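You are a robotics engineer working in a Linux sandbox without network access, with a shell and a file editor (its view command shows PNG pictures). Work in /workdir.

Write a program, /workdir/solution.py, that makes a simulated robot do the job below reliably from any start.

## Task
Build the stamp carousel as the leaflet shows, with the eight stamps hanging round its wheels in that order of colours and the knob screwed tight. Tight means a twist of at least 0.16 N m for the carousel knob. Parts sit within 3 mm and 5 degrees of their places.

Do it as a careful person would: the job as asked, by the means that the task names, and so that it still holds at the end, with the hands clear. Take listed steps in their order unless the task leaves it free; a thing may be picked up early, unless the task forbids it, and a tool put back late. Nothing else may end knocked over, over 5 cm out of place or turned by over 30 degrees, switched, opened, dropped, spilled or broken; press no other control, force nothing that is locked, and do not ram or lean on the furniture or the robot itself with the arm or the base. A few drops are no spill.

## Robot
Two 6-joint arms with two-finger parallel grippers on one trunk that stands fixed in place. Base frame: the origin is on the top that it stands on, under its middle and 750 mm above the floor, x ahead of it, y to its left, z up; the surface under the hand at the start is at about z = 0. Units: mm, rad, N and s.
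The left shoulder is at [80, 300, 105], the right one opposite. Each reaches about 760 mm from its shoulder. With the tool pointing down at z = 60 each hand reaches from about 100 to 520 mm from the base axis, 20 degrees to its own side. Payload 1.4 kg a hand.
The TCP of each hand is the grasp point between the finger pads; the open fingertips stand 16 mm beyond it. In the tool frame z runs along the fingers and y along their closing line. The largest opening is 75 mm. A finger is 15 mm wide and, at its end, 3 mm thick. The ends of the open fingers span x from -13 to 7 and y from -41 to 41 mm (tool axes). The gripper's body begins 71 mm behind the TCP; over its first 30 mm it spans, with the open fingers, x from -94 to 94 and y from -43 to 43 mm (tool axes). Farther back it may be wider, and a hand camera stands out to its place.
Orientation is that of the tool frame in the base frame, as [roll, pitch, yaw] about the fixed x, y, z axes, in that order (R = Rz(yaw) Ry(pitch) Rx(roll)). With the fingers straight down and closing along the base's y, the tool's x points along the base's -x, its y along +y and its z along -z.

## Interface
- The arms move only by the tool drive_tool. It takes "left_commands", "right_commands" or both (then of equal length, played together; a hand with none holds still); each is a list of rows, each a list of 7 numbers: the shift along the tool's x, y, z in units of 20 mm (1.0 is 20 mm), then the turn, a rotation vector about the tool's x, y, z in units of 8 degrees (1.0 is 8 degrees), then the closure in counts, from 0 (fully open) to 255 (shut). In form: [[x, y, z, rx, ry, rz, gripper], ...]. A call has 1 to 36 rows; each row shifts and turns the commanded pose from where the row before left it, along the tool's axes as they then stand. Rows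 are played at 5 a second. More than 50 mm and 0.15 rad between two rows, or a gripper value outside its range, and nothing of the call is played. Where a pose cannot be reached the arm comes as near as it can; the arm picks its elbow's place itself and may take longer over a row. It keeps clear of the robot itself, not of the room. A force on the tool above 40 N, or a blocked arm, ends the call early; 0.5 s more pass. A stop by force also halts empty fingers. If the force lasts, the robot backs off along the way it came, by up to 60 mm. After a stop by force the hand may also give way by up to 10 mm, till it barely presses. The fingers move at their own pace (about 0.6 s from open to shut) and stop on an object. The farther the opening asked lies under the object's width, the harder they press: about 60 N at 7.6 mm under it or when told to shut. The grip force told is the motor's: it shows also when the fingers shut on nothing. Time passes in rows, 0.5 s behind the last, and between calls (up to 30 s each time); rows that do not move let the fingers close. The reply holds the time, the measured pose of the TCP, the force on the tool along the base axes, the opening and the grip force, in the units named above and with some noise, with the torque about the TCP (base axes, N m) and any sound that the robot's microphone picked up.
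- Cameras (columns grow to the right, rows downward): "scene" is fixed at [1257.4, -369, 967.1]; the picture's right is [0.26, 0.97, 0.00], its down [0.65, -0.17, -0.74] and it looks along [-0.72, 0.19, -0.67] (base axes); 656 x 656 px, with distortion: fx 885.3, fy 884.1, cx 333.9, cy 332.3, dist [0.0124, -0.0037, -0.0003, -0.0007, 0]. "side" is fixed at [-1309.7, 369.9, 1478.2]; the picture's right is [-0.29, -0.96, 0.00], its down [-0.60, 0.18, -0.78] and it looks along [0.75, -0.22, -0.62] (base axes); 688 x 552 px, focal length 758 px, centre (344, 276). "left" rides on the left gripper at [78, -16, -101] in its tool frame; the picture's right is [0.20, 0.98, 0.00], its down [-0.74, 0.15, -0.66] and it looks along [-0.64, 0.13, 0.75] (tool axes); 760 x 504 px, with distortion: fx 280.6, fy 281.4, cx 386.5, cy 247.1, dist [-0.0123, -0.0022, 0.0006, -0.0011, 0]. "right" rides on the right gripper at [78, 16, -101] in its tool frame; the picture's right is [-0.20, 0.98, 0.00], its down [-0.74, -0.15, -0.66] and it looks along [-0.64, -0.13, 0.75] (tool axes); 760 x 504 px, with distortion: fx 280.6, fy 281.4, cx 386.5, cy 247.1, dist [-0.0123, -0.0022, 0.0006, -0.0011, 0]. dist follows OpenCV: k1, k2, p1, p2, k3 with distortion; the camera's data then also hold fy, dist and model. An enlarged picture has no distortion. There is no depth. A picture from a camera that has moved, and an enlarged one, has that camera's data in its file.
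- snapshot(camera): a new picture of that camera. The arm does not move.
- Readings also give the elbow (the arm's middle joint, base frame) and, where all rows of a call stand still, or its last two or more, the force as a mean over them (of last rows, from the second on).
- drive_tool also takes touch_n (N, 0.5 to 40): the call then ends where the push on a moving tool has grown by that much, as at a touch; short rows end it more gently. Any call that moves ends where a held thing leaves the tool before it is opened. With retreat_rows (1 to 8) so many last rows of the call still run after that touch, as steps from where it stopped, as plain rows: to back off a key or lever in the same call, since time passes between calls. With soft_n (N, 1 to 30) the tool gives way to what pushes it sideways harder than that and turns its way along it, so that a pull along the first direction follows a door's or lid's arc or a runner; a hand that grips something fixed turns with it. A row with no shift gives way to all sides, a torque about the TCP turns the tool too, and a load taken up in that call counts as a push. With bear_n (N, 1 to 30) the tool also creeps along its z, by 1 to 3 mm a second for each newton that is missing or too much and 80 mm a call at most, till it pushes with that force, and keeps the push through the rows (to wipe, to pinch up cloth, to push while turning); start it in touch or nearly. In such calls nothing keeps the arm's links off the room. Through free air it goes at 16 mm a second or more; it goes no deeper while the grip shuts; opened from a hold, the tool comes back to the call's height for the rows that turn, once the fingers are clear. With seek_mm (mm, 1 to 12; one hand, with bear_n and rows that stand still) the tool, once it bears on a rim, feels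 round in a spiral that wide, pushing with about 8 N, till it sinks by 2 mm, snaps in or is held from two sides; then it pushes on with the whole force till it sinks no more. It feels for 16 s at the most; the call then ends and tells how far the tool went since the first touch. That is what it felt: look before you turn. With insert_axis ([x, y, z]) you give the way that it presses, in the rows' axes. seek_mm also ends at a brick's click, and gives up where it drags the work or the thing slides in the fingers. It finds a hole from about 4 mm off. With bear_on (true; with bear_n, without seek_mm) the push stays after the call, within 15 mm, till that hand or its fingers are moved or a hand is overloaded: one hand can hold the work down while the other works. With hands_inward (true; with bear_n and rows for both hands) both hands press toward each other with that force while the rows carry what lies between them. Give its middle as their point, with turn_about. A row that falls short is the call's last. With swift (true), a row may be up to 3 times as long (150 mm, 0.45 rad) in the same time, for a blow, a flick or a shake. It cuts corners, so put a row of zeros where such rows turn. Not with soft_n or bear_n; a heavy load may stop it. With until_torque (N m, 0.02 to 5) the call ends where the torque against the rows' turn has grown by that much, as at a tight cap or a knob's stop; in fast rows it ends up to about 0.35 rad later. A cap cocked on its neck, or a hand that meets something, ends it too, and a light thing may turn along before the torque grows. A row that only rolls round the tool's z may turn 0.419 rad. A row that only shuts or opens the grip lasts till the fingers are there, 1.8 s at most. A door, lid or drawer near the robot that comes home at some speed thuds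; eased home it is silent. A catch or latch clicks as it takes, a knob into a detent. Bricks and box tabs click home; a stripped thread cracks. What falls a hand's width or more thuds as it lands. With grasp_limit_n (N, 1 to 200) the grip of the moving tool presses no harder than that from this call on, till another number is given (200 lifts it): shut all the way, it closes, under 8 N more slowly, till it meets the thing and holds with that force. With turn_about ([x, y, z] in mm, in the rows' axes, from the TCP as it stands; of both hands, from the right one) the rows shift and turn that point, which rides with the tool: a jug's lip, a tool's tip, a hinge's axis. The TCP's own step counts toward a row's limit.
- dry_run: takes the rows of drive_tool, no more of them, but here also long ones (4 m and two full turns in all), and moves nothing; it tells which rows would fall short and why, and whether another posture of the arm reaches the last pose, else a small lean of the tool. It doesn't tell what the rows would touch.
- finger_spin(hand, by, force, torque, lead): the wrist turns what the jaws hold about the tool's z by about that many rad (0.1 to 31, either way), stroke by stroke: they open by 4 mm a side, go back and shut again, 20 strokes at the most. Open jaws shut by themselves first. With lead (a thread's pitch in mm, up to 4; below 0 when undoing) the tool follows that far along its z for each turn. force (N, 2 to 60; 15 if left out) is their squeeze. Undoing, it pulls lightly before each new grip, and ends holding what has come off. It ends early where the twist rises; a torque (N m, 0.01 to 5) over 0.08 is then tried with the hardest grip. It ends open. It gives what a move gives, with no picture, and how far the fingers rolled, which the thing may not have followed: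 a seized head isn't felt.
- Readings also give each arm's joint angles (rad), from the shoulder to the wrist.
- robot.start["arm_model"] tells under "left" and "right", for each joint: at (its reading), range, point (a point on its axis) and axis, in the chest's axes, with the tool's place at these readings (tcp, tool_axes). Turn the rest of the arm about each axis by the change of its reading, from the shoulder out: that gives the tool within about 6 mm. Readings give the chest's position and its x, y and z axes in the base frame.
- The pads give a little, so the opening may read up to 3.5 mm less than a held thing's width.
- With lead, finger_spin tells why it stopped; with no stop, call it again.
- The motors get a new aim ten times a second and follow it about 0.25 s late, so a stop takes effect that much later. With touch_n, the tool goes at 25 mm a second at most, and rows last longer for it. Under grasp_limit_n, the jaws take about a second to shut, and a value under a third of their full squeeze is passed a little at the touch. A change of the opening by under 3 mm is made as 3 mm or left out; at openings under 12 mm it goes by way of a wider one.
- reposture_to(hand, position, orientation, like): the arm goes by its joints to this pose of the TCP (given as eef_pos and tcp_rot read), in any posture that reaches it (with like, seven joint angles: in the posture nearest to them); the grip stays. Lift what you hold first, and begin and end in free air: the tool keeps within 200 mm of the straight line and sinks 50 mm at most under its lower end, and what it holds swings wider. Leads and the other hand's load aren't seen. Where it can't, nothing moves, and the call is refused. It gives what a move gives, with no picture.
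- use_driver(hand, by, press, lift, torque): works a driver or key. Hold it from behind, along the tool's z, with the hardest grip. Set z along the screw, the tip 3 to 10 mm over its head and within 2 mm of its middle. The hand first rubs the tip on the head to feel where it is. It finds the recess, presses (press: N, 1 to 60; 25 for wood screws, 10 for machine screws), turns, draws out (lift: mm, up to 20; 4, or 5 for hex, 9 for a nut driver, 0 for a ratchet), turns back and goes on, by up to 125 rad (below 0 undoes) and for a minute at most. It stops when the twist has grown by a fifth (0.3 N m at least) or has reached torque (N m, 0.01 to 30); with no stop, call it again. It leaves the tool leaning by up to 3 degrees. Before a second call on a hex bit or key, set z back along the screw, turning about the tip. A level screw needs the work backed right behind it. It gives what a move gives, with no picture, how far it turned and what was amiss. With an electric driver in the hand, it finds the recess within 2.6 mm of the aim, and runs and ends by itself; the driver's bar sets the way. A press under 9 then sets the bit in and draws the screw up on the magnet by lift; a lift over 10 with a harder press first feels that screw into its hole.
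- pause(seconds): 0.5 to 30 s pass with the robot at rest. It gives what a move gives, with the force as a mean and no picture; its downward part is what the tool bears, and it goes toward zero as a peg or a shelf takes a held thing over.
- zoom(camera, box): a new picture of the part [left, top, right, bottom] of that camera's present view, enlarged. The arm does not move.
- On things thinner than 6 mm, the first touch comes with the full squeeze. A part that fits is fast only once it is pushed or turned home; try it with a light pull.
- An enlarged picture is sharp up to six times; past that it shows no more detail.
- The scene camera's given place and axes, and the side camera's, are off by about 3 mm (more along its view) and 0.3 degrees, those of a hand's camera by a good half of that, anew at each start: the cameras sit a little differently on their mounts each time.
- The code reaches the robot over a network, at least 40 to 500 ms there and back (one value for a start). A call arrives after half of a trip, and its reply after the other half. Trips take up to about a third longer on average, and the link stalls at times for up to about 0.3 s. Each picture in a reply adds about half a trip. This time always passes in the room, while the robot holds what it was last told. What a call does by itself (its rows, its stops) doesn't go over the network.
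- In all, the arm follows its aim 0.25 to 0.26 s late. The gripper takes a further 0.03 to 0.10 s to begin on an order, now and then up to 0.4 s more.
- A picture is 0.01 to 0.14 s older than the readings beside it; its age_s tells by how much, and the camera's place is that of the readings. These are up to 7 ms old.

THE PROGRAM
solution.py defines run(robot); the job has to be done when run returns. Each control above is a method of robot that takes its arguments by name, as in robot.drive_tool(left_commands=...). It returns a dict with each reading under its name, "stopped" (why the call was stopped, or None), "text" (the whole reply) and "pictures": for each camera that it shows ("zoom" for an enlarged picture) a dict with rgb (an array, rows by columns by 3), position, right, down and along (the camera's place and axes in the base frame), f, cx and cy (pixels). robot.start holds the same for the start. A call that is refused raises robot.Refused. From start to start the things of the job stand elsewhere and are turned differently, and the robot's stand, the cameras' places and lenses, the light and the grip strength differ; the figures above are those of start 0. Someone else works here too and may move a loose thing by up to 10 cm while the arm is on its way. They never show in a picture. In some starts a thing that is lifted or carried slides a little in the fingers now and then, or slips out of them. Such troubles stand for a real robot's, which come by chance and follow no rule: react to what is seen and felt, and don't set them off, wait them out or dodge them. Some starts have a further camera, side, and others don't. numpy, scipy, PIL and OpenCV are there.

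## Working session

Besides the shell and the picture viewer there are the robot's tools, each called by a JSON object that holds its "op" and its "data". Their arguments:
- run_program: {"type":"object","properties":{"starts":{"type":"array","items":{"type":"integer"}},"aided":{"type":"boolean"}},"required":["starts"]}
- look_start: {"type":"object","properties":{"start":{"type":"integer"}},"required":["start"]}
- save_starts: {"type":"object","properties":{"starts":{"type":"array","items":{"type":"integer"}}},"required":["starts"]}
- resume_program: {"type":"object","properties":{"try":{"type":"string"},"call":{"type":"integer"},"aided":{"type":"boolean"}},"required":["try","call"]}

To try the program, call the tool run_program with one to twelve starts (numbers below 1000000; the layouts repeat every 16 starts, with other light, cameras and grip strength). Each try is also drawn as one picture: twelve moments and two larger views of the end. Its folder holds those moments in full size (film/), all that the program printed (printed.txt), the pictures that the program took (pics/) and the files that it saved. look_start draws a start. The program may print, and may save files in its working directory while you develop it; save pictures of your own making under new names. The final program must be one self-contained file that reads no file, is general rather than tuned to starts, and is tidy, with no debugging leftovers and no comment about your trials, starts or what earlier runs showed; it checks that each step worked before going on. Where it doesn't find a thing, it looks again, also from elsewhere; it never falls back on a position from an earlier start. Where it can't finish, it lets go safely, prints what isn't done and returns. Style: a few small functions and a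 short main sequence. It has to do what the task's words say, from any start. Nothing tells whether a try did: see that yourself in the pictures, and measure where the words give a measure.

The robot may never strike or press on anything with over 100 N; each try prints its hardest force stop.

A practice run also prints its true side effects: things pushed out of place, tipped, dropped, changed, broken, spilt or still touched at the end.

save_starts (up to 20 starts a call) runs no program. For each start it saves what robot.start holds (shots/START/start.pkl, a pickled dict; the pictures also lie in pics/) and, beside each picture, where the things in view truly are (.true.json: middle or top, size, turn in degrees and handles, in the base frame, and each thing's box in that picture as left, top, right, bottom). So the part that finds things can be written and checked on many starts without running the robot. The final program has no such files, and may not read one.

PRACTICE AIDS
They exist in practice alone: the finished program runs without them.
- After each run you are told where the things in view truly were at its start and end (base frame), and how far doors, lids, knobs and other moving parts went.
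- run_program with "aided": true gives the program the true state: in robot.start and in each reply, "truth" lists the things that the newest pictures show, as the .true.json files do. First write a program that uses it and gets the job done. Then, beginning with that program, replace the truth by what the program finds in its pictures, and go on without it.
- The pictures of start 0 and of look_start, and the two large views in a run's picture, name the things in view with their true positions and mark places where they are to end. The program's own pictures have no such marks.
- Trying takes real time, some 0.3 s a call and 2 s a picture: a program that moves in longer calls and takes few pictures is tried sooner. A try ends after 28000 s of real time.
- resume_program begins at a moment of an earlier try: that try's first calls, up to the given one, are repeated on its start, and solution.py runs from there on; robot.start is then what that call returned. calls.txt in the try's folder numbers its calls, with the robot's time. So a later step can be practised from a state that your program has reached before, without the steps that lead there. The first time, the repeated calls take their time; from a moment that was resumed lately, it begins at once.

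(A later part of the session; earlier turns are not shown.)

```bash
cd /workdir && cat src/50_arm.py src/55_calibrate.py src/60_plan.py
```

```text
# ---------------------------------------------------------------- moving an arm

OPEN = 75
HOME = np.array([-35, -25, 95, 82, 0, 0]) * DEG
AWAY = np.array([45, -38, 102, 82, 0, 0]) * DEG
FRICTION = np.array([0.2, 0.55, 0.35, 0.3, 0.3, 0.3]) * DEG     # by at least this much a moving joint trails its command


def mirrored(q, side):
    return q * [side, 1, 1, 1, side, side]


class Arm:
    """One arm. Its poses are true ones: the readings corrected by joint offsets and a shift of the base."""

    def __init__(self, robot, name):
        self.robot, self.name, self.side = robot, name, SIDES[name]
        self.offsets, self.shift = np.zeros(6), np.zeros(3)
        self.read(robot.drive_tool(**{name + "_commands": [[0] * 7]}))
        self.size = np.array(robot.start["pictures"][name]["rgb"].shape[1::-1], float)
        self.lens = robot.zoom(camera=name, box=[0, 0, *self.size.tolist()])["pictures"]["zoom"]
        self.told_mount = self.mount = inv(forward(self.side, self.q)[0]) @ camera_pose(self.lens)
        self.aim, self.lead, self.goal, self.opening = self.q, np.zeros(6), self.pose(), OPEN
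        self.perch = mirrored(HOME, self.side)      # where it waits and watches
        self.away = mirrored(AWAY, self.side)       # where it is least in the other arm's way
        self.held = self.grasp = None               # the part in the fingers, with its pose in the tool frame

    def read(self, reply):
        roll, pitch, yaw = reply[self.name + "_tcp_rot"]
        self.q = inverse(self.side, frame(rot(yaw * Z) @ rot(pitch * Y) @ rot(roll * X), reply[self.name + "_eef_pos"]))
        self.gap, self.reply = reply[self.name + "_finger_gap"], reply

    def pose(self, q=None):
        return shifted(forward(self.side, (self.q if q is None else q) + self.offsets)[0], self.shift)

    def joints(self, pose, margin=0.0):
        """The joint readings for a pose, or None where it is out of reach or the wrist is over the arm's base."""
        knuckle = apply(pose, -WRIST_TO_TCP) - self.shift - shoulder_axis(self.side)
        q = inverse(self.side, shifted(pose, -self.shift)) - self.offsets
        if (q > LOW + margin).all() and (q < HIGH - margin).all() and norm(knuckle[:2]) > 50 + 300 * margin:
            return q

    def balls(self, q, gap):
        """The hand's balls, fingers first, then the links'."""
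        T, joints = forward(self.side, q + self.offsets)
        return np.vstack([placed(T, hand_balls(self.side, gap)), link_balls(joints)]) + [*self.shift, 0]

    def load(self):
        """The held part in the base frame, as a list."""
        return [self.held.moved(self.pose())] if self.held else []

    def play(self, path, **options):
        """Sends the joints along the path, each command leading by the joint's friction; a stop on the way is trouble."""
        poses = [forward(self.side, self.aim + self.lead)[0]]
        for before, q in zip([self.aim, *path], path):
            self.lead = np.clip(self.lead + 3 * (q - before), -FRICTION, FRICTION)
            poses.append(forward(self.side, q + self.lead)[0])
        steps = [inv(a) @ b for a, b in zip(poses, poses[1:])]
        closure = 255 * (1 - self.opening / OPEN)
        rows = [[*(s[:3, 3] / 20).tolist(), *(rotvec(s[:3, :3]) / (8 * DEG)).tolist(), float(closure)] for s in steps]
        for i in range(0, len(rows), 36):
            self.read(self.robot.drive_tool(**{self.name + "_commands": rows[i:i + 36]}, **options))
            self.aim = path[min(i + 36, len(path)) - 1]
            if self.held and self.gap < 5:
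                self.held, self.reply["stopped"] = None, "the part slipped out of its fingers"
            stopped = self.reply["stopped"] or abs(self.aim - self.q).max() > 0.15
            if stopped or "out of reach" in self.reply["text"]:
                debug("stopped", self.name, (self.aim - self.q) / DEG, [l for l in self.reply["text"].splitlines() if not l.startswith(("left_", "right_", "chest"))])  # DEBUG
                self.aim, self.lead = self.q, np.zeros(6)
                if stopped or i + 36 < len(rows):
                    self.goal = self.pose()
                    raise Trouble(f"the {self.name} arm was stopped: {self.reply['stopped'] or 'it fell short'}")

    def swing(self, *stops):
        """Moves by the joints through the given postures."""
        path = []
        for a, b in zip([self.aim, *stops], stops):
            poses = [self.pose(q) for q in np.linspace(a, b, 9)]
            steps = [inv(s) @ t for s, t in zip(poses, poses[1:])]
            rows = 8 * max(max(norm(s[:3, 3]) / 28, norm(rotvec(s[:3, :3])) / 0.1) for s in steps)
            path += list(np.linspace(a, b, int(rows) + 2)[1:])
        self.goal = self.pose(stops[-1])
        self.play([*path[:-1], np.mean(path[-2:], axis=0), path[-1]])

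    def miss(self):
        """The way from where the hand, or what it holds, is to where it should be."""
        point = self.held.middle() if self.held else np.zeros(3)
        return apply(self.goal, point) - apply(self.pose(), point)

    def glide(self, goal, gain=0, step=10, **options):
        """Moves straight to the goal, making up for that share of the way by which the arm missed the last one."""
        start = self.pose(self.aim)
        end = shifted(goal, (start[:3, 3] - self.goal[:3, 3] + np.multiply(gain, self.miss())).clip(-14, 14))
        n = int(max(norm(end[:3, 3] - start[:3, 3]) / step, norm(rotvec((inv(start) @ end)[:3, :3])) / 0.1)) + 1
        path = [self.joints(between(start, end, t), -0.04) for t in np.arange(1, n + 1) / n]
        if any(q is None for q in path):
            raise Trouble("a straight move is out of reach")
        self.goal = goal
        self.play(path, **options)

    def creep(self, goal, step=4, tolerance=0.8, gain=0.8):
        """Goes to the goal in short steps, each corrected by the readings."""
        start = self.goal
        n = max(1, round(norm(goal[:3, 3] - start[:3, 3]) / step))
        for i in range(1, n + 6):
            self.glide(between(start, goal, min(1, i / n)), gain)
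            if i >= n and norm(np.multiply(gain, self.miss())) < tolerance * np.max(gain):
                break
        debug("  crept", n, i, self.miss())  # DEBUG

    @contextmanager
    def way_out(self, *poses, opening=None):
        """Should there be trouble in a tight place, the hand leaves it through these poses."""
        try:
            yield
        except Trouble:
            self.grip(opening or self.opening)
            for pose in poses:
                self.glide(pose, step=6)
            raise

    def grip(self, opening, force=None):
        self.opening = opening
        self.play([self.aim], **({"grasp_limit_n": force} if force else {}))

    def zoom(self, box):
        picture = self.robot.zoom(camera=self.name, box=[float(v) for v in box])["pictures"]["zoom"]
        self.q = inverse(self.side, camera_pose(picture) @ inv(self.told_mount))
        return picture

    def view(self, picture, depth=np.inf):
        """The view of a picture just taken."""
        balls = [arm.balls(arm.q, arm.gap) for arm in (self, self.other)]
        return View(picture, self.pose() @ self.mount, *balls, depth)

    def look(self, points, depth=np.inf):
        """A view enlarged to hold the points; the other arm is masked as far as that depth behind their middle."""
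        local = apply(inv(self.pose() @ self.mount), points)
        u = self.lens["f"] * local[:, :2] / np.maximum(local[:, 2:], 10) + [self.lens["cx"], self.lens["cy"]]
        u = u.clip(0, self.size * [1, 0.7])
        span = self.size * np.clip((np.ptp(u, axis=0) / self.size).max(), 1 / 5, 1)
        low = ((u.min(0) + u.max(0) - span) / 2).clip(0, self.size - span)
        return self.view(self.zoom([*low, *(low + span)]), local[:, 2].mean() + depth)

    def panorama(self):
        """The half of the picture that the hand leaves free, enlarged twice."""
        width, height = self.size / 2
        first, second = (self.zoom([x, 0, x + width, height]) for x in (0, width))
        return self.view({**first, "rgb": np.hstack([first["rgb"], second["rgb"]])})
# ---------------------------------------------------------------- calibration

# Expected size and spread of an arm's errors: joint offsets, shift of its base, shift and turn of its camera.
ERROR_MEAN = np.r_[np.array([0, 0.3, -0.2, 0, 0, 0]) * DEG, np.zeros(9)]
ERROR_SIGMA = np.r_[np.array([0.4, 0.5, 0.4, 4, 2, 2.5]) * DEG, [30] * 3, 1.2, 1.2, 1.5, [0.2 * DEG] * 3]


def sighting(arm, view, foot):
    return arm, arm.q, apply(inv(view.pose), [foot.at(0), foot.at(ROD_TOP)])


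def calibrate(arms, sightings):
    """Sets the arms' errors so that all sightings of the rod show one upright rod on the table; returns its place."""
    def misfits(x):
        gauge = []
        for arm, error in zip(arms, x[2:].reshape(2, -1) * ERROR_SIGMA + ERROR_MEAN):
            arm.offsets, arm.shift, arm.mount = error[:6], error[6:9], arm.told_mount @ twist(error[9:], np.zeros(3))
            usual = tool([300, 300 * arm.side, 130], 0, 0)
            gauge += [*(arm.pose(inverse(arm.side, usual)) - usual)[:3, 3] / 4]
        rods = [apply(arm.pose(q) @ arm.mount, ends) - [[*x[:2], 0], [*x[:2], ROD_TOP]] for arm, q, ends in sightings]
        return np.r_[np.ravel(rods) / 1.5, x[2:], gauge]

    x = least_squares(misfits, np.r_[300, np.zeros(31)]).x
    worst = abs(misfits(x)[:6 * len(sightings)]).reshape(-1, 6).max(1)
    debug("calibrated", x[:2], worst, *(arm.offsets / DEG for arm in arms))  # DEBUG
    if worst.max() > 5 and len(sightings) > 2:
        del sightings[worst.argmax()]
        return calibrate(arms, sightings)
    return np.array([*x[:2], 0])
# ---------------------------------------------------------------- planning

BOARD = 8           # height of the boards that the parts stand on
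STAND_OFF = 80      # how far behind a grasp the hand begins its approach
SPARE = 8           # room between each open finger and the part


class Cell:
    """What stands where: the arms, the parts on the carousel (its foot first) and the loose ones."""

    def __init__(self, robot):
        self.arms = [Arm(robot, name) for name in SIDES]
        self.arms[0].other, self.arms[1].other = self.arms[::-1]
        self.built, self.loose = [], []
        self.taken = []         # the parts as they stood when they were picked up
        self.visited = [[60, 340], [60, -340], [-30, 0]]
        self.survey_turns = cycle((0, 0.2, -0.2, 0.1, -0.1))
        self.slots = {}         # for each stamp's colour, where it is to hang

    def fitted(self, name):
        return [part for part in self.built if part.name == name]

    def holder(self):
        return next((arm for arm in self.arms if arm.held), None)

    def note_places(self):
        """Widens the work area to all parts; outside it stand the leaflet and other unknown things."""
        self.visited += [part.middle()[:2] + min(part.shape.radius, 40) * level(a)[:2]
                         for part in self.built + self.loose for a in np.arange(8) * np.pi / 4]


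class Space:
    """The free space of one arm, with the other arm in a given posture."""

    def __init__(self, cell, arm, without=(), other_at=None):
        self.arm = arm
        self.parts = [p for p in cell.built + cell.loose if p not in without]
        self.blocks = np.vstack([STANDS, *(p.cylinders() for p in self.parts)])
        self.other = arm.other.balls(*(other_at or (arm.other.q, arm.other.gap)))
        self.sides = ConvexHull(cell.visited).equations

    def room(self, q, gap, held=None, floor=BOARD):
        """The least distance from the arm and what it holds to anything else."""
        balls = self.arm.balls(q, gap)
        if held is not None:
            balls = np.vstack([balls, held.moved(self.arm.pose(q)).balls()])
        low = balls[:, 2] - balls[:, 3]
        outside = (balls[:, :2] @ self.sides[:, :2].T + self.sides[:, 2]).max(1) + balls[:, 3]
        from_shoulder = norm(balls[:, :2] - shoulder_axis(self.arm.side)[:2], axis=1) + balls[:, 3]
        known = np.maximum(35 + 0.4 * low - outside, np.minimum(low - 130, 260 + 0.4 * low - from_shoulder)).min()
        known = max(known, 12 * np.exp(min(known - 12, 0) / 45))
        fingers = 2 * len(FINGER)
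        rooms = [known, gaps_to(balls, self.blocks).min(), 3 * (low[:fingers].min() - floor) + 3, low[fingers:].min() - 16,
                 gap_between(balls, self.other)]
        self.why = np.argmin(rooms)  # DEBUG
        return min(rooms)

    def cost(self, stops, floor=BOARD):
        """How awkward it is to pass through the stops (pose, gap, held); infinite where it can't be done."""
        postures = []
        for pose, _, _ in stops:
            postures.append(self.arm.joints(pose, 0.02))
            if postures[-1] is None:
                return np.inf
        postures = np.array(postures)
        room = np.inf
        for q, (_, gap, held) in zip(postures, stops):
            room = min(room, self.room(q, gap, held, floor))
            if room < 2:
                return np.inf
        slack = min((postures - LOW).min(), (HIGH - postures).min(), (postures[:, 2].min() - 0.2) / 4)
        self.least = room, slack  # DEBUG
        return 100 / min(room, 30) + 0.4 / min(slack, 0.3) + (postures[:, 4:] ** 2).sum(1).max()

    def route(self, goal, gap, held=None):
        """Postures that lead to the goal with the most room, backing off and drawing the arm in as far as it helps."""
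        arm, start = self.arm, self.arm.aim

        @cache
        def leg(a, b):
            path = np.linspace(a, b, int(abs(np.subtract(b, a)).max() / 0.05) + 2)
            near_end = np.minimum(abs(path - start).max(1), abs(path - goal).max(1))
            return min(self.room(q, gap, held) + max(0, 20 - 80 * d) for q, d in zip(path, near_end)), len(path)

        def rating(stops):
            rooms, lengths = zip(*(leg(tuple(a), tuple(b)) for a, b in zip(stops, stops[1:])))
            return min(*rooms, 35) - 0.04 * sum(lengths), min(rooms)

        def way_out(q):
            vias = [arm.joints(backed(shifted(arm.pose(q), up * Z), back), 0.02) for up, back in product((0, 50, 110), (0, 50, 100))]
            vias += [np.clip(q - [*turns, 0, 0, 0], LOW + 0.02, HIGH - 0.02) for turns in product((-0.15, 0, 0.15), (0, 0.17), (0, 0.25))]
            return max(([q, via, np.r_[q[0], AWAY[1:]]] for via in vias if via is not None), key=rating)[1:]

        stops = [start, goal]
        if rating(stops)[1] < 35:
            vias = way_out(start) + way_out(goal)[::-1]
            stops = max(([start, *compress(vias, used), goal] for used in product((0, 1), repeat=4)), key=rating)
        debug("route", self.arm.name, len(stops) - 1, rating(stops)[1])  # DEBUG
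        if rating(stops)[1] < 5:
            raise Trouble("no free way for the arm")
        return stops[1:]


@dataclass
class Grasp:
    """How a hand takes a part: at which of its holds, tilted from its axis and turned about it."""
    arm: Arm
    hold: tuple
    tilt: float
    turn: float = 0
    cost: float = 0

    def pose(self, part):
        height, _, on_pads = self.hold
        return spun(part.pose, self.turn) @ tool(height * Z, 0, self.tilt) @ frame(p=np.negative(on_pads))

    def held(self, part):
        return part.moved(inv(self.pose(part)))

    def width(self):
        return self.hold[1]

    def opening(self):
        return self.hold[1] + (SPARE if self.hold[2] is PAD_CORNER else 2 * SPARE)

    def stops(self, part):
        return [(backed(self.pose(part), way), self.opening(), None) for way in (0, 25, 50, STAND_OFF)]

    def fits(self, part):
        """Whether the shut fingers keep off the part's wider pieces."""
        wider = [c for c in self.held(part).cylinders() if c[6] > self.width() / 2 + 1]
        return not wider or gaps_to(hand_balls(self.arm.side, self.width()), np.array(wider)).min() > 0.5


def lift_poses(pose, part):
    """The way up with a part; at first straight up if it stands, since it may stand on a peg."""
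    ways = ((15, 0), (35, 0), (75, 40)) if part.upright() else ((8, 5), (10, 35), (10, 70))
    return [backed(shifted(pose, up * Z), back) for up, back in ways]


def pick_cost(space, grasp, part):
    """How awkward it is to take the part from the table so; a part hidden from the hand's camera costs more."""
    pose = grasp.pose(part)
    if pose[2, 2] > -0.4:
        return np.inf
    lifts = zip(lift_poses(pose, part)[1:], [grasp.width()] * 2, [grasp.held(part) if part.upright() else None, grasp.held(part)])
    cost = space.cost([*grasp.stops(part), *lifts], part.floor())
    if np.isfinite(cost):
        eye = (backed(pose, 35) @ grasp.arm.mount)[:3, 3]
        cost += 8 * np.any([other.hides(part.spine(), eye) for other in space.parts], axis=0).mean()
    return cost


def table_grasps(cell, part, hold, tilts):
    """The grasps with a level closing line by which an arm can lift the part, cheapest first."""
    turns = np.arange(0, 360, 10) * DEG
    if part.lying():
        turns = bearing(part.pose[2]) + np.array([0, 12, -12, 180, 192, 168]) * DEG
    found = []
    for arm in cell.arms:
        space = Space(cell, arm, [part], (arm.other.away, OPEN))
        for tilt in tilts:
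            for turn in turns if Grasp(arm, hold, tilt).fits(part) else ():
                found.append(Grasp(arm, hold, tilt, turn))
                found[-1].cost = pick_cost(space, found[-1], part)
    return sorted((g for g in found if np.isfinite(g.cost)), key=lambda g: g.cost)


def cheapest(options):
    """The (cost, ...) with the least cost, or None if none can be done."""
    return min((o for o in options if np.isfinite(o[0])), key=lambda o: o[0], default=None)


class OnRod:
    """The place of a part that goes over the rod and comes to rest at a height; the hand must be free to twirl it so far."""
    tilts = np.arange(15, 61, 5) * DEG

    def __init__(self, cell, height, twirl=0.0):
        self.cell, self.height, self.twirl = cell, height, twirl

    def at(self, height):
        return backed(self.cell.built[0].pose, -height)

    def seat(self):
        return self.at(self.height)

    def plan(self, grasp, held):
        """(cost, turn about the rod) for a part held so."""
        space = Space(self.cell, grasp.arm, self.cell.built[:1], (grasp.arm.other.perch, OPEN))

        def cost(turn):
            high = spun(self.at(ROD_TOP + 25), turn) @ inv(held.pose)
            lows = [spun(self.at(max(ROD_TOP - 10, self.height)), turn + more) @ inv(held.pose) for more in {-self.twirl, self.twirl}]
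            stops = [(backed(low, way), grasp.opening(), None) for low in lows for way in (0, 50)]
            return space.cost([(high, grasp.width(), held), *stops]) + 4 * grasp.tilt

        return cheapest((cost(turn), turn) for turn in np.arange(0, 360, 10) * DEG)


class InSlot:
    """The place of a stamp in one of a wheel's slots."""
    tilts = np.arange(0, 51, 10) * DEG

    def __init__(self, cell, wheel, slot):
        self.cell, self.wheel, self.slot = cell, wheel, slot

    def at(self, out, up):
        mouth = spun(self.wheel.pose, 2 * np.pi * self.slot / self.wheel.shape.slots)
        return mouth @ frame(p=(self.wheel.shape.radius - 18 + out, 0, DISC - 46.4 + up))

    def seat(self):
        return self.at(0, 0)

    def plan(self, grasp, held):
        """(cost, turn about the stamp's axis) for a stamp held so."""
        space = Space(self.cell, grasp.arm, (), (grasp.arm.other.perch, OPEN))

        def cost(turn):
            poses = [spun(self.at(*way), turn) @ inv(held.pose) for way in ((0, 8), (15, 8), (30, 8), (50, 15))]
            return space.cost([(poses[0], grasp.width() + 10, None), *((pose, grasp.width(), None) for pose in poses[1:3]),
                               (poses[3], grasp.width(), held), *((backed(poses[0], way), grasp.width() + 10, None) for way in (30, 60))])

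        return cheapest((cost(turn), turn) for turn in np.arange(0, 360, 10) * DEG)


def direct_plan(cell, part, place):
    """(cost, grasp) by which one arm takes the part from the table to its place."""
    if not part.upright():
        return None
    best = {}
    for grasp in table_grasps(cell, part, part.shape.holds[0], place.tilts):
        best.setdefault((grasp.arm.name, grasp.tilt), grasp)
    plans = [(grasp, place.plan(grasp, grasp.held(part))) for grasp in best.values()]
    return cheapest((grasp.cost + plan[0], grasp) for grasp, plan in plans if plan)


def meetings(cell, giving, part):
    """Poses of the part in which the giving arm can hold it out, with their costs."""
    space = Space(cell, giving.arm, [part], (giving.arm.other.perch, OPEN))
    found = []
    for x, y, z, slope, aside in product((200, 280), (-50, 50), (170, 250), (15, 55, 90), (-35, 0, 35)):
        R = rot((aside - 90 * giving.arm.side) * DEG * Z) @ rot(slope * DEG * Y)
        for turn in np.arange(0, 360, 30) * DEG:
            shown = Part(part.shape, spun(frame(R, (x, y, z)), turn))
            pose = giving.pose(shown)
            cost = space.cost([(pose, giving.opening(), giving.held(part)), (backed(pose, 60), giving.opening(), None)])
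            found.append((cost + z / 100, shown))
    return sorted((o for o in found if np.isfinite(o[0])), key=lambda o: o[0])


def handover_plan(cell, giving, part, place):
    """(cost, where the part is shown, grasp) by which the other arm takes it over and brings it to its place."""
    taker, options = giving.arm.other, []
    grasps = [Grasp(taker, part.shape.holds[0], tilt) for tilt in place.tilts]
    uses = sorted((plan[0], g.tilt) for g in grasps if (plan := place.plan(g, g.held(part))))[:3]
    for cost, shown in meetings(cell, giving, part)[:40] if uses else ():
        space = Space(cell, taker, [part], (giving.arm.joints(giving.pose(shown)), giving.width() + 4))
        for (use, tilt), turn in product(uses, np.arange(0, 360, 30) * DEG):
            taking = Grasp(taker, part.shape.holds[0], tilt, turn)
            options.append((cost + use + space.cost(taking.stops(shown)), shown, taking))
    return cheapest(options)


def indirect_plan(cell, part, place):
    """(cost, grasp) by which one arm takes a part to hand it over."""
    grasps = [grasp for hold in part.shape.holds[1:] for grasp in table_grasps(cell, part, hold, np.arange(-180, 180, 10) * DEG)]
    tried = {}
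    for giving in sorted(grasps, key=lambda g: g.cost):
        if tried.setdefault((giving.arm.name, giving.hold, giving.tilt > 0), giving) is giving:
            if plan := handover_plan(cell, giving, part, place):
                return giving.cost + plan[0], giving


def plan_for(cell, part, place):
    """(cost, grasp) for taking the part to its place, or None."""
    return direct_plan(cell, part, place) or indirect_plan(cell, part, place)


def vantage(arm, point, heading, back):
    """A posture that aims the tool down at the point from about that far back, or None."""
    for more, height, nearer in product(range(0, 30, 3), (260, 300), (0, 30, 60)):
        tilt = np.arctan2(back - nearer, height) + more * DEG
        q = arm.joints(tool(point - (back - nearer) * level(heading) + height * Z, heading, tilt), 0.05)
        if q is not None:
            return q


def perch_for(arm, foot):
    """A drawn-in posture from which the arm's camera watches the carousel."""
    way = foot.at(0) - shoulder_axis(arm.side)
    postures = [np.array([bearing(way), -42 * DEG, 102 * DEG, pitch, 0, 0]) for pitch in np.arange(50, 86, 2) * DEG]
    return max(postures, key=lambda q: unit(foot.at(0) - arm.pose(q)[:3, 3]) @ arm.pose(q)[:3, 2])
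```

```bash
cd /workdir && cat src/70_see.py src/80_act.py
```

```text
# ---------------------------------------------------------------- looking about

SURVEY = np.array([[-71, -31, 107, 80, 16, 95], [2, -35, 103, 82, 0, 76], [5, -31, 106, 81, -12, -49],
                   [30, -10, 100, 83, -12, -50], [52, -14, 121, 76, 62, -74], [22, -41, 127, 74, 53, -109]]) * DEG


def travel(cell, arm, goal, without=()):
    if goal is None:
        raise Trouble("a place is out of reach")
    arm.swing(*Space(cell, arm, without).route(goal, max(arm.gap, arm.opening), arm.held))


def first_sight(cell):
    """Sightings of the foot from wherever it first shows."""
    for turn in (0, -25, 25):
        found = []
        for arm in cell.arms:
            goal = mirrored(HOME + [turn * DEG, 0, 0, 0, 0, 0], arm.side)
            arm.swing(np.r_[arm.aim[0], goal[1:]], goal)
            view = arm.view(arm.zoom([0, 0, *arm.size]))
            if foot := find_foot(view):
                found.append((foot.score, sighting(arm, view, foot)))
                draw(view, [foot], "first sight")  # DEBUG
        score, seen = max(found, key=lambda f: f[0], default=(0, None))
        debug("first sight", [f[0] for f in found])  # DEBUG
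        if score > 0.7:
            return [seen]
    raise Trouble("the foot is not to be seen")


def get_bearings(cell):
    """Finds the foot, and calibrates both arms on it."""
    sightings = first_sight(cell)
    cell.built = [Part(FOOT, frame(p=calibrate(cell.arms, sightings)), FOOT.name)]
    cell.note_places()
    for arm in sorted(cell.arms, key=lambda a: a is not sightings[0][0]):
        for aside, back in ((0, 200), (-35, 150), (35, 150), (0, 100)):
            foot = cell.built[0]
            q = vantage(arm, foot.at(0), bearing(foot.at(0) - shoulder_axis(arm.side)) + aside * DEG, back)
            if q is None or Space(cell, arm).room(q, OPEN) < 20:
                continue
            travel(cell, arm, q)
            known = any(seen[0] is arm for seen in sightings)
            view = arm.look(foot.box(20)) if known else arm.view(arm.zoom([0, 0, *arm.size]))
            seen = fit_foot(view, foot) if known else find_foot(view)
            draw(view, [seen], "bearings")  # DEBUG
            if seen and seen.score > 0.65:
                sightings.append(sighting(arm, view, seen))
                foot.pose = frame(p=calibrate(cell.arms, sightings))
        arm.perch = perch_for(arm, cell.built[0])
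        travel(cell, arm, arm.perch)
    return sightings


def panoramas(cell):
    """(arm, view, posture) from each survey posture; these are turned a little differently each time."""
    taken, turn = [], next(cell.survey_turns)
    for arm in cell.arms:
        for q in SURVEY + [turn, 0, 0, 0, 0, 0]:
            if Space(cell, arm).room(mirrored(q, arm.side), OPEN, arm.held) > 15:
                travel(cell, arm, mirrored(q, arm.side))
                taken.append((arm, arm.panorama(), arm.q))
        travel(cell, arm, arm.perch)
    return taken


def recalibrate(cell, taken, sightings):
    """Adds the panoramas' sightings of the bare foot to the calibration, and moves their cameras to match."""
    foot = cell.built[0]
    for arm, view, q in taken:
        if view.sees(foot.at(np.array([[0], [100]]))).all() and (seen := fit_foot(view, foot)).score > 0.7:
            sightings.append((arm, q, sighting(arm, view, seen)[2]))
    foot.pose = frame(p=calibrate(cell.arms, sightings))
    for arm, view, q in taken:
        view.pose = arm.pose(q) @ arm.mount


def survey(cell, sightings=None):
    """Finds the parts that are neither on the carousel nor in a hand; looks again while some are missing or doubtful."""
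    placed_already = cell.built + [arm.held for arm in cell.arms if arm.held]
    names = [name for name in COLOURS if name not in [p.name for p in placed_already]]
    counts = {shape: count - sum(p.shape is shape for p in placed_already)
              for shape, count in ((LARGE_WHEEL, 1), (SMALL_WHEEL, 1), (STAMP, 8), (TUBE, 2), (KNOB, 1))}
    taken = []
    for again in range(3):
        taken += panoramas(cell)
        if sightings and not again:
            recalibrate(cell, taken, sightings)
        views = [copy(view) for _, view, _ in taken]
        for view in views:
            view.cover(np.vstack([p.cylinders() for p in cell.built]))
        cell.loose = [part for shape, count in counts.items() for part in find_parts(views, shape, count)]
        if sum(part.score > 0.7 for part in cell.loose) == sum(counts.values()):
            break
    if stamps := [p for p in cell.loose if p.shape is STAMP]:
        name_stamps(stamps, names)
    cell.note_places()
    for p in cell.loose: debug("found", p.name or p.shape.height, p.middle(), p.pose[:3, 2], p.score)  # DEBUG
    for view in views: draw(view, cell.loose, "survey")  # DEBUG


def spot(cell, arm, part, reach):
    """Looks at a part that is to be taken, and updates its pose and those of its neighbours."""
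    view = arm.look(part.box(15 + 4 * reach), 5)
    near = [p for p in cell.built + cell.loose if p is not part and norm(p.middle() - part.middle()) < 170]

    def fitted(guess):
        fitting = Fit([guess, *near])
        fitting.search(fitting.free(fitting.parts, part.middle(), spread([reach] * 3 + [0.002 * reach] * 2 + [0])), view)
        for p in fitting.parts:
            if p not in cell.built:
                doubt = rest_doubt(p, 0.6 * reach) if p is not guess or part in cell.loose else play_in(arm.other, reach)
                fitting.search(fitting.free([p], p.middle(), doubt), view)
        fitting.align([view])
        return fitting.share([guess]), fitting

    either_way = reach > 5 and part in cell.loose and (part.shape is KNOB or part.shape is STAMP and part.lying())
    shares = [fitted(guess) for guess in ([part, part.flipped()] if either_way else [part])]
    share, fitting = max(shares, key=lambda pair: pair[0])
    seen = fitting.placed(fitting.parts[0])
    draw(view, [fitting.placed(p) for p in fitting.parts], "spot")  # DEBUG
    debug("spot", arm.name, np.array([s[0] for s in shares]), seen.middle() - part.middle(), "in hand", apply(inv(arm.pose()), seen.middle()), np.array([fitting.share([p]) for p in near]))  # DEBUG
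    if share < 0.45:
        raise Trouble("a part is not where it was")
    part.pose = seen.pose
    for p in near:
        if p in cell.loose:
            p.pose = fitting.placed(p).pose


def play_in(arm, reach):
    """How far a part may have slid in the fingers."""
    return spread(np.array([1, 0.5, 1, 0.01, 0.04, 0.015]) * reach, arm.pose()[:3, :3])


def look_at_load(cell, arm, reach=2.0):
    """Finds how the held part sits in the fingers."""
    view = arm.look(arm.load()[0].box(15))
    seen = fit(view, arm.load()[0], play_in(arm, reach), centre=arm.pose()[:3, 3])
    draw(view, [seen], "load")  # DEBUG
    debug("load", arm.name, seen.score, apply(inv(arm.pose()), seen.middle()) - arm.held.middle(), rotvec((seen.pose @ inv(arm.load()[0].pose))[:3, :3]) @ arm.pose()[:3, :3] / DEG)  # DEBUG
    if seen.score > 0.45:
        arm.held = seen.moved(inv(arm.pose()))
    return seen.score


def wheel_groups(cell):
    """Each wheel on the carousel with the stamps that hang on it."""
    return [[wheel] + [p for p in cell.built if p.shape is STAMP and abs(p.at(46)[2] - wheel.at(DISC)[2]) < 25]
            for wheel in cell.built if wheel.shape.slots]


def move_all(parts, motion):
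    for part in parts:
        part.pose = motion @ part.pose


def measure(cell, arm, focus, reach=1.5, checked=()):
    """Finds the carousel and the held part as the arm sees them, with the other arm's camera as a second eye.

    Returns each of the parts to be checked as it is seen by itself.
    """
    foot, load = cell.built[0], arm.load()
    points = np.vstack([*(p.box(10) for p in cell.built[1:] + load), foot.at(ROD_TOP + 10), foot.box(5)[::2]])
    own, second = arm.look(points), arm.other.look(points)
    fitting = Fit(cell.built + load)
    fitting.search(fitting.free(cell.built, focus, spread(np.array([1, 1, 1, 0.003, 0.003, 0]) * reach)), own)
    fitting.search(fitting.free(cell.built + load, focus, spread([4, 4, 4, 0.012, 0.012, 0.012]), second), second)
    for group in wheel_groups(cell):
        fitting.search(fitting.free(group, foot.at(0), spread([0, 0, 0, 0, 0, 0.02 * reach], foot.pose[:3, :3])), own, second)
    if load:
        fitting.search(fitting.free(load, arm.pose()[:3, 3], play_in(arm, 0.4 * reach + 0.6)), own, second)
    fitting.align([own, second])
    if fitting.share(cell.built, second) < 0.4:
        fitting.align([own])
    for view in (own, second): draw(view, [fitting.placed(p, view) for p in fitting.parts], "measure")  # DEBUG
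    debug("measure", arm.name, np.array([fitting.share(ps, v) for ps in (cell.built, load) for v in (own, second)]), *(np.r_[f.x[:3], f.x[3:] / DEG].round(1) if norm(f.doubt[:3]) > 1e-4 else f.x[5:] / DEG for f in fitting.freedoms))  # DEBUG
    debug("   truth", near_foot(arm.robot.last))  # DEBUG
    if fitting.share(cell.built) < 0.5:
        raise Trouble("the carousel is not where it was")
    if load and fitting.share(load) < 0.4:
        raise Trouble("the part in the fingers is not to be made out")
    if load:
        arm.held = fitting.placed(load[0]).moved(inv(arm.pose()))
    poses = [fitting.placed(part).pose for part in cell.built]
    for part in checked:
        fitting.free([part], part.middle(), spread([1.5, 1.5, 2, 0.03, 0.03, 0]))
    if checked:
        fitting.align([own, second])
    seen = [replace(fitting.placed(part), score=fitting.share([part])) for part in checked]
    for part, pose in zip(cell.built, poses):
        part.pose = pose
    for p, s in zip(checked, seen): debug("   CHECK", p.name, fitting.share([p], own), fitting.share([p], second), s.middle() - p.middle(), rotvec((s.pose @ inv(p.pose))[:3, :3]) / DEG)  # DEBUG
    return seen


def misplaced(cell, arm, parts):
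    """Those of the carousel's parts that are not seen in their places."""
    seen = measure(cell, arm, parts[-1].middle(), 2.5, parts)
    return [part for part, found in zip(parts, seen) if found.score < 0.45 or norm(found.middle() - part.middle()) > 2.5]


def straighten(cell):
    """Stands the model of the carousel upright on the table again, where the last look had it."""
    foot = cell.built[0]
    move_all(cell.built, frame(rot(bearing(foot.pose[:, 0]) * Z), foot.at(90) * [1, 1, 0]) @ inv(foot.pose))


def match(views, parts):
    """How well the outlines of these parts lie on the views' edges."""
    edges = [[np.vstack(e) for e in zip(*(view.outline(part, parts, 5) for part in parts))] for view in views]
    return sum(view.scores(*e, np.zeros((1, 1, 3)), 3)[0] for view, e in zip(views, edges) if len(e[0]))


def find_carousel(cell):
    """Finds the carousel again from the perches, though it may have been pushed aside and its wheels turned."""
    foot = cell.built[0]
    views = [arm.look(foot.box(130)) for arm in cell.arms]
    ways = np.array(list(product(range(-120, 121, 4), range(-120, 121, 4), [0])))
    fits = 0
    for view in views:
        points, tangents = (np.vstack(e) for e in zip(*(view.outline(part, cell.built, 5) for part in cell.built)))
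        fits += maximum_filter(view.scores(points, tangents, ways[:, None], 3).reshape(61, 61), 2) if len(points) else 0
    move_all(cell.built, frame(p=ways[np.argmax(fits)]))
    for group in wheel_groups(cell):
        angles = np.arange(-180, 180, 4) * DEG / (1 if 1 < len(group) <= group[0].shape.slots else group[0].shape.slots)
        turns = [twist(np.r_[0, 0, 0, angle * Z], foot.at(0)) for angle in angles]
        move_all(group, max(turns, key=lambda turn: match(views, [part.moved(turn) for part in group])))
    debug("carousel", ways[np.argmax(fits)], np.max(fits))  # DEBUG
    measure(cell, min(cell.arms, key=lambda arm: norm(foot.at(0) - shoulder_axis(arm.side))), foot.at(90), 4)
    straighten(cell)
    cell.note_places()
    for arm in cell.arms:
        arm.perch = perch_for(arm, foot)
        travel(cell, arm, arm.perch)
# ---------------------------------------------------------------- handling the parts

SQUEEZE = 25


def draw_near(cell, grasp, part):
    """Brings the open hand to where its approach begins, and looks."""
    arm = grasp.arm
    arm.opening = grasp.opening()
    travel(cell, arm, arm.joints(backed(grasp.pose(part), STAND_OFF)))
    spot(cell, arm, part, 6)


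def take(cell, grasp, part):
    """Brings the fingers round the part, looking on the way, and shuts them."""
    arm = grasp.arm
    arm.glide(backed(grasp.pose(part), 60))
    with arm.way_out(arm.goal, opening=grasp.opening()):
        arm.creep(backed(grasp.pose(part), 32), step=14, tolerance=3)
        spot(cell, arm, part, 2.5)
        arm.creep(grasp.pose(part), step=6, tolerance=1)
        spot(cell, arm, part, 1.5)
        if norm((grasp.pose(part) - arm.pose())[:3, 3]) > 1.6:
            arm.creep(grasp.pose(part), tolerance=1)
        arm.grip(0, SQUEEZE)
        debug("gripped", arm.name, arm.gap, grasp.width(), arm.reply[arm.name + "_gripper_force"], "off", apply(inv(arm.pose()), grasp.pose(part)[:3, 3]))  # DEBUG
        if not -5 < arm.gap - grasp.width() < 2.5:
            raise Trouble("the fingers did not shut on the part")
    held = part.moved(inv(arm.pose()))
    arm.held, arm.grasp = held.moved(frame(p=-held.at(grasp.hold[0])[1] * Y)), grasp


def pick(cell, grasp, part):
    """Lifts the part, unless a look from near by shows that this grasp won't do; tells which."""
    arm, other = grasp.arm, grasp.arm.other
    if min(gap_between(arm.balls(arm.joints(pose), OPEN), other.balls(other.q, OPEN)) for pose, _, _ in grasp.stops(part)) < 70:
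        travel(cell, other, other.away)
    axis = part.pose[:3, 2]
    draw_near(cell, grasp, part)
    if axis @ part.pose[:3, 2] < 0.9 or pick_cost(Space(cell, arm, [part]), grasp, part) > grasp.cost + 20:
        return False
    take(cell, grasp, part)
    cell.loose.remove(part)
    cell.taken.append(part)
    for pose, step in zip(lift_poses(arm.goal, part), (4, 7, 15)):
        arm.glide(pose, step=step)
    look_at_load(cell, arm)
    return True


def post_watch(cell, arm):
    """Brings the other arm back to its perch."""
    if abs(arm.other.aim - arm.other.perch).max() > 0.01:
        travel(cell, arm, arm.perch)
        travel(cell, arm.other, arm.other.perch)


def let_go(arm, spare=10):
    arm.grip(arm.grasp.width() + spare)
    part, arm.held = arm.load()[0], None
    return part


def hand_over(cell, giver, place):
    """Passes the held part to the other arm, which takes it the way it has to be fitted."""
    travel(cell, giver, giver.perch)
    plan = handover_plan(cell, giver.grasp, giver.load()[0], place)
    if not plan:
        raise Trouble("no way to hand the part over")
    _, shown, taking = plan
    travel(cell, giver, giver.joints(giver.grasp.pose(shown)))
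    look_at_load(cell, giver)
    part = giver.load()[0]
    draw_near(cell, taking, part)
    take(cell, taking, part)
    let_go(giver)
    giver.glide(backed(giver.goal, 60))
    taking.arm.glide(backed(taking.arm.goal, 30))
    travel(cell, giver, giver.perch)
    look_at_load(cell, taking.arm)
    return taking.arm


def turn_at(arm, place):
    """How the held part is best turned at its place."""
    if not (plan := place.plan(arm.grasp, arm.held)):
        raise Trouble("the part's place is out of reach")
    return plan[1]


def thread(cell, arm, place):
    """Puts the held part over the rod's threaded end, from where it slides down by itself."""
    turn = turn_at(arm, place)

    def over(height):
        return spun(place.at(ROD_TOP + height), turn) @ inv(arm.held.pose)

    travel(cell, arm, arm.joints(over(25)))
    with arm.way_out(over(25)):
        for look in range(14):
            measure(cell, arm, place.at(ROD_TOP)[:3, 3], 1.5 if look else 4)
            *aside, height = apply(inv(place.at(ROD_TOP)), arm.load()[0].at(0))
            debug("over the rod", np.array([*aside, height]), (inv(place.at(0)) @ arm.load()[0].pose)[:2, 2] / DEG)  # DEBUG
            if height < -5 and norm(aside) < 2.5:
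                held = arm.held
                part = let_go(arm, 4)
                arm.grip(arm.grasp.width() - 8)
                if arm.gap < arm.grasp.width() - 5:
                    break
                debug("STUCK on the rod")  # DEBUG
                arm.held = held
                arm.grip(0)
                arm.glide(over(0))
            elif height < 8 and norm(aside) < (min(1.1 + 0.15 * look, 1.8) if height > -2 else 2.5):
                arm.creep(over(-8), step=3, tolerance=9, gain=np.array([0.8, 0.8, 0.3]))
            else:
                arm.creep(over(4), step=5, tolerance=0.7)
        else:
            raise Trouble("the part does not go over the rod")
    arm.grip(arm.grasp.opening())
    return replace(part, pose=spun(place.seat(), bearing((inv(place.seat()) @ part.pose)[:, 0])))


def hang(cell, arm, place):
    """Slides the held stamp into its slot and lowers it into the seat."""
    turn = turn_at(arm, place)

    def at(out, up):
        return spun(place.at(out, up), turn) @ inv(arm.held.pose)

    travel(cell, arm, arm.joints(at(50, 15)))
    with arm.way_out(at(50, 13)):
        for out, reach in ((29, 4), (19, 1.5)):
            measure(cell, arm, place.at(0, 46)[:3, 3], reach)
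            debug("before the slot", apply(inv(place.seat()), arm.load()[0].at(40)) - 40 * Z)  # DEBUG
            arm.creep(at(out, 8), step=5, tolerance=0.8)
        arm.creep(at(10, 8), step=4, tolerance=9)
        for _ in range(3):
            arm.creep(at(0, 7), step=3.5, tolerance=1.5, gain=0.5)
            measure(cell, arm, place.at(0, 46)[:3, 3])
            out, aside, _ = apply(inv(place.seat()), arm.load()[0].at(40))
            debug("in the slot", out, aside, _ - 40, arm.miss())  # DEBUG
            if -3.5 < out < 1.5 and abs(aside) < 3:
                break
        else:
            raise Trouble("the stamp did not go into its slot")
        arm.creep(at(0, 2), step=3, tolerance=2, gain=0.5)
    return replace(let_go(arm), pose=place.seat())


def put_down(cell, arm):
    """Puts the held part back as it was, or stands it where a stamp was taken from, and lets go."""
    space, options, last = Space(cell, arm), [], cell.taken[-1]
    rests = [(frame(p=[*p.middle()[:2], p.floor()]), p.floor()) for p in cell.taken if p.shape in (STAMP, last.shape)]
    for (rest, floor), turn in product([(last.pose, last.floor()), *rests], np.arange(0, 360, 20) * DEG):
        pose = spun(rest, turn) @ inv(arm.held.pose)
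        stops = [(shifted(pose, 30 * Z), arm.gap, arm.held), *((backed(pose, way), arm.grasp.opening(), None) for way in (0, 50))]
        options.append((space.cost(stops, floor), pose))
    if not (best := cheapest(options)):
        raise Trouble("no place to put the part down")
    travel(cell, arm, arm.joints(shifted(best[1], 30 * Z)))
    arm.creep(shifted(best[1], -3 * Z), tolerance=9, gain=np.array([0.8, 0.8, 0.3]))
    cell.loose.append(let_go(arm))
    arm.glide(backed(arm.goal, 50))
    travel(cell, arm, arm.perch)


def fetch(cell, places):
    """Picks up the handiest of the loose parts that have a place under their name; returns the arm that holds it."""
    for _ in range(4):
        wanted = [part for part in cell.loose if part.name in places]
        plan = cheapest((*plan, part) for part in wanted if (plan := plan_for(cell, part, places[part.name])))
        if not plan:
            raise Trouble(f"{', '.join(places)}: not to be {'reached' if wanted else 'seen'}")
        _, grasp, part = plan
        debug("plan", part.name, plan[0], grasp.arm.name, grasp.hold, grasp.tilt / DEG)  # DEBUG
        if pick(cell, grasp, part):
            post_watch(cell, grasp.arm)
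            return grasp.arm
        travel(cell, grasp.arm, grasp.arm.perch)
        post_watch(cell, grasp.arm)
    raise Trouble("no grasp suits the part")
```

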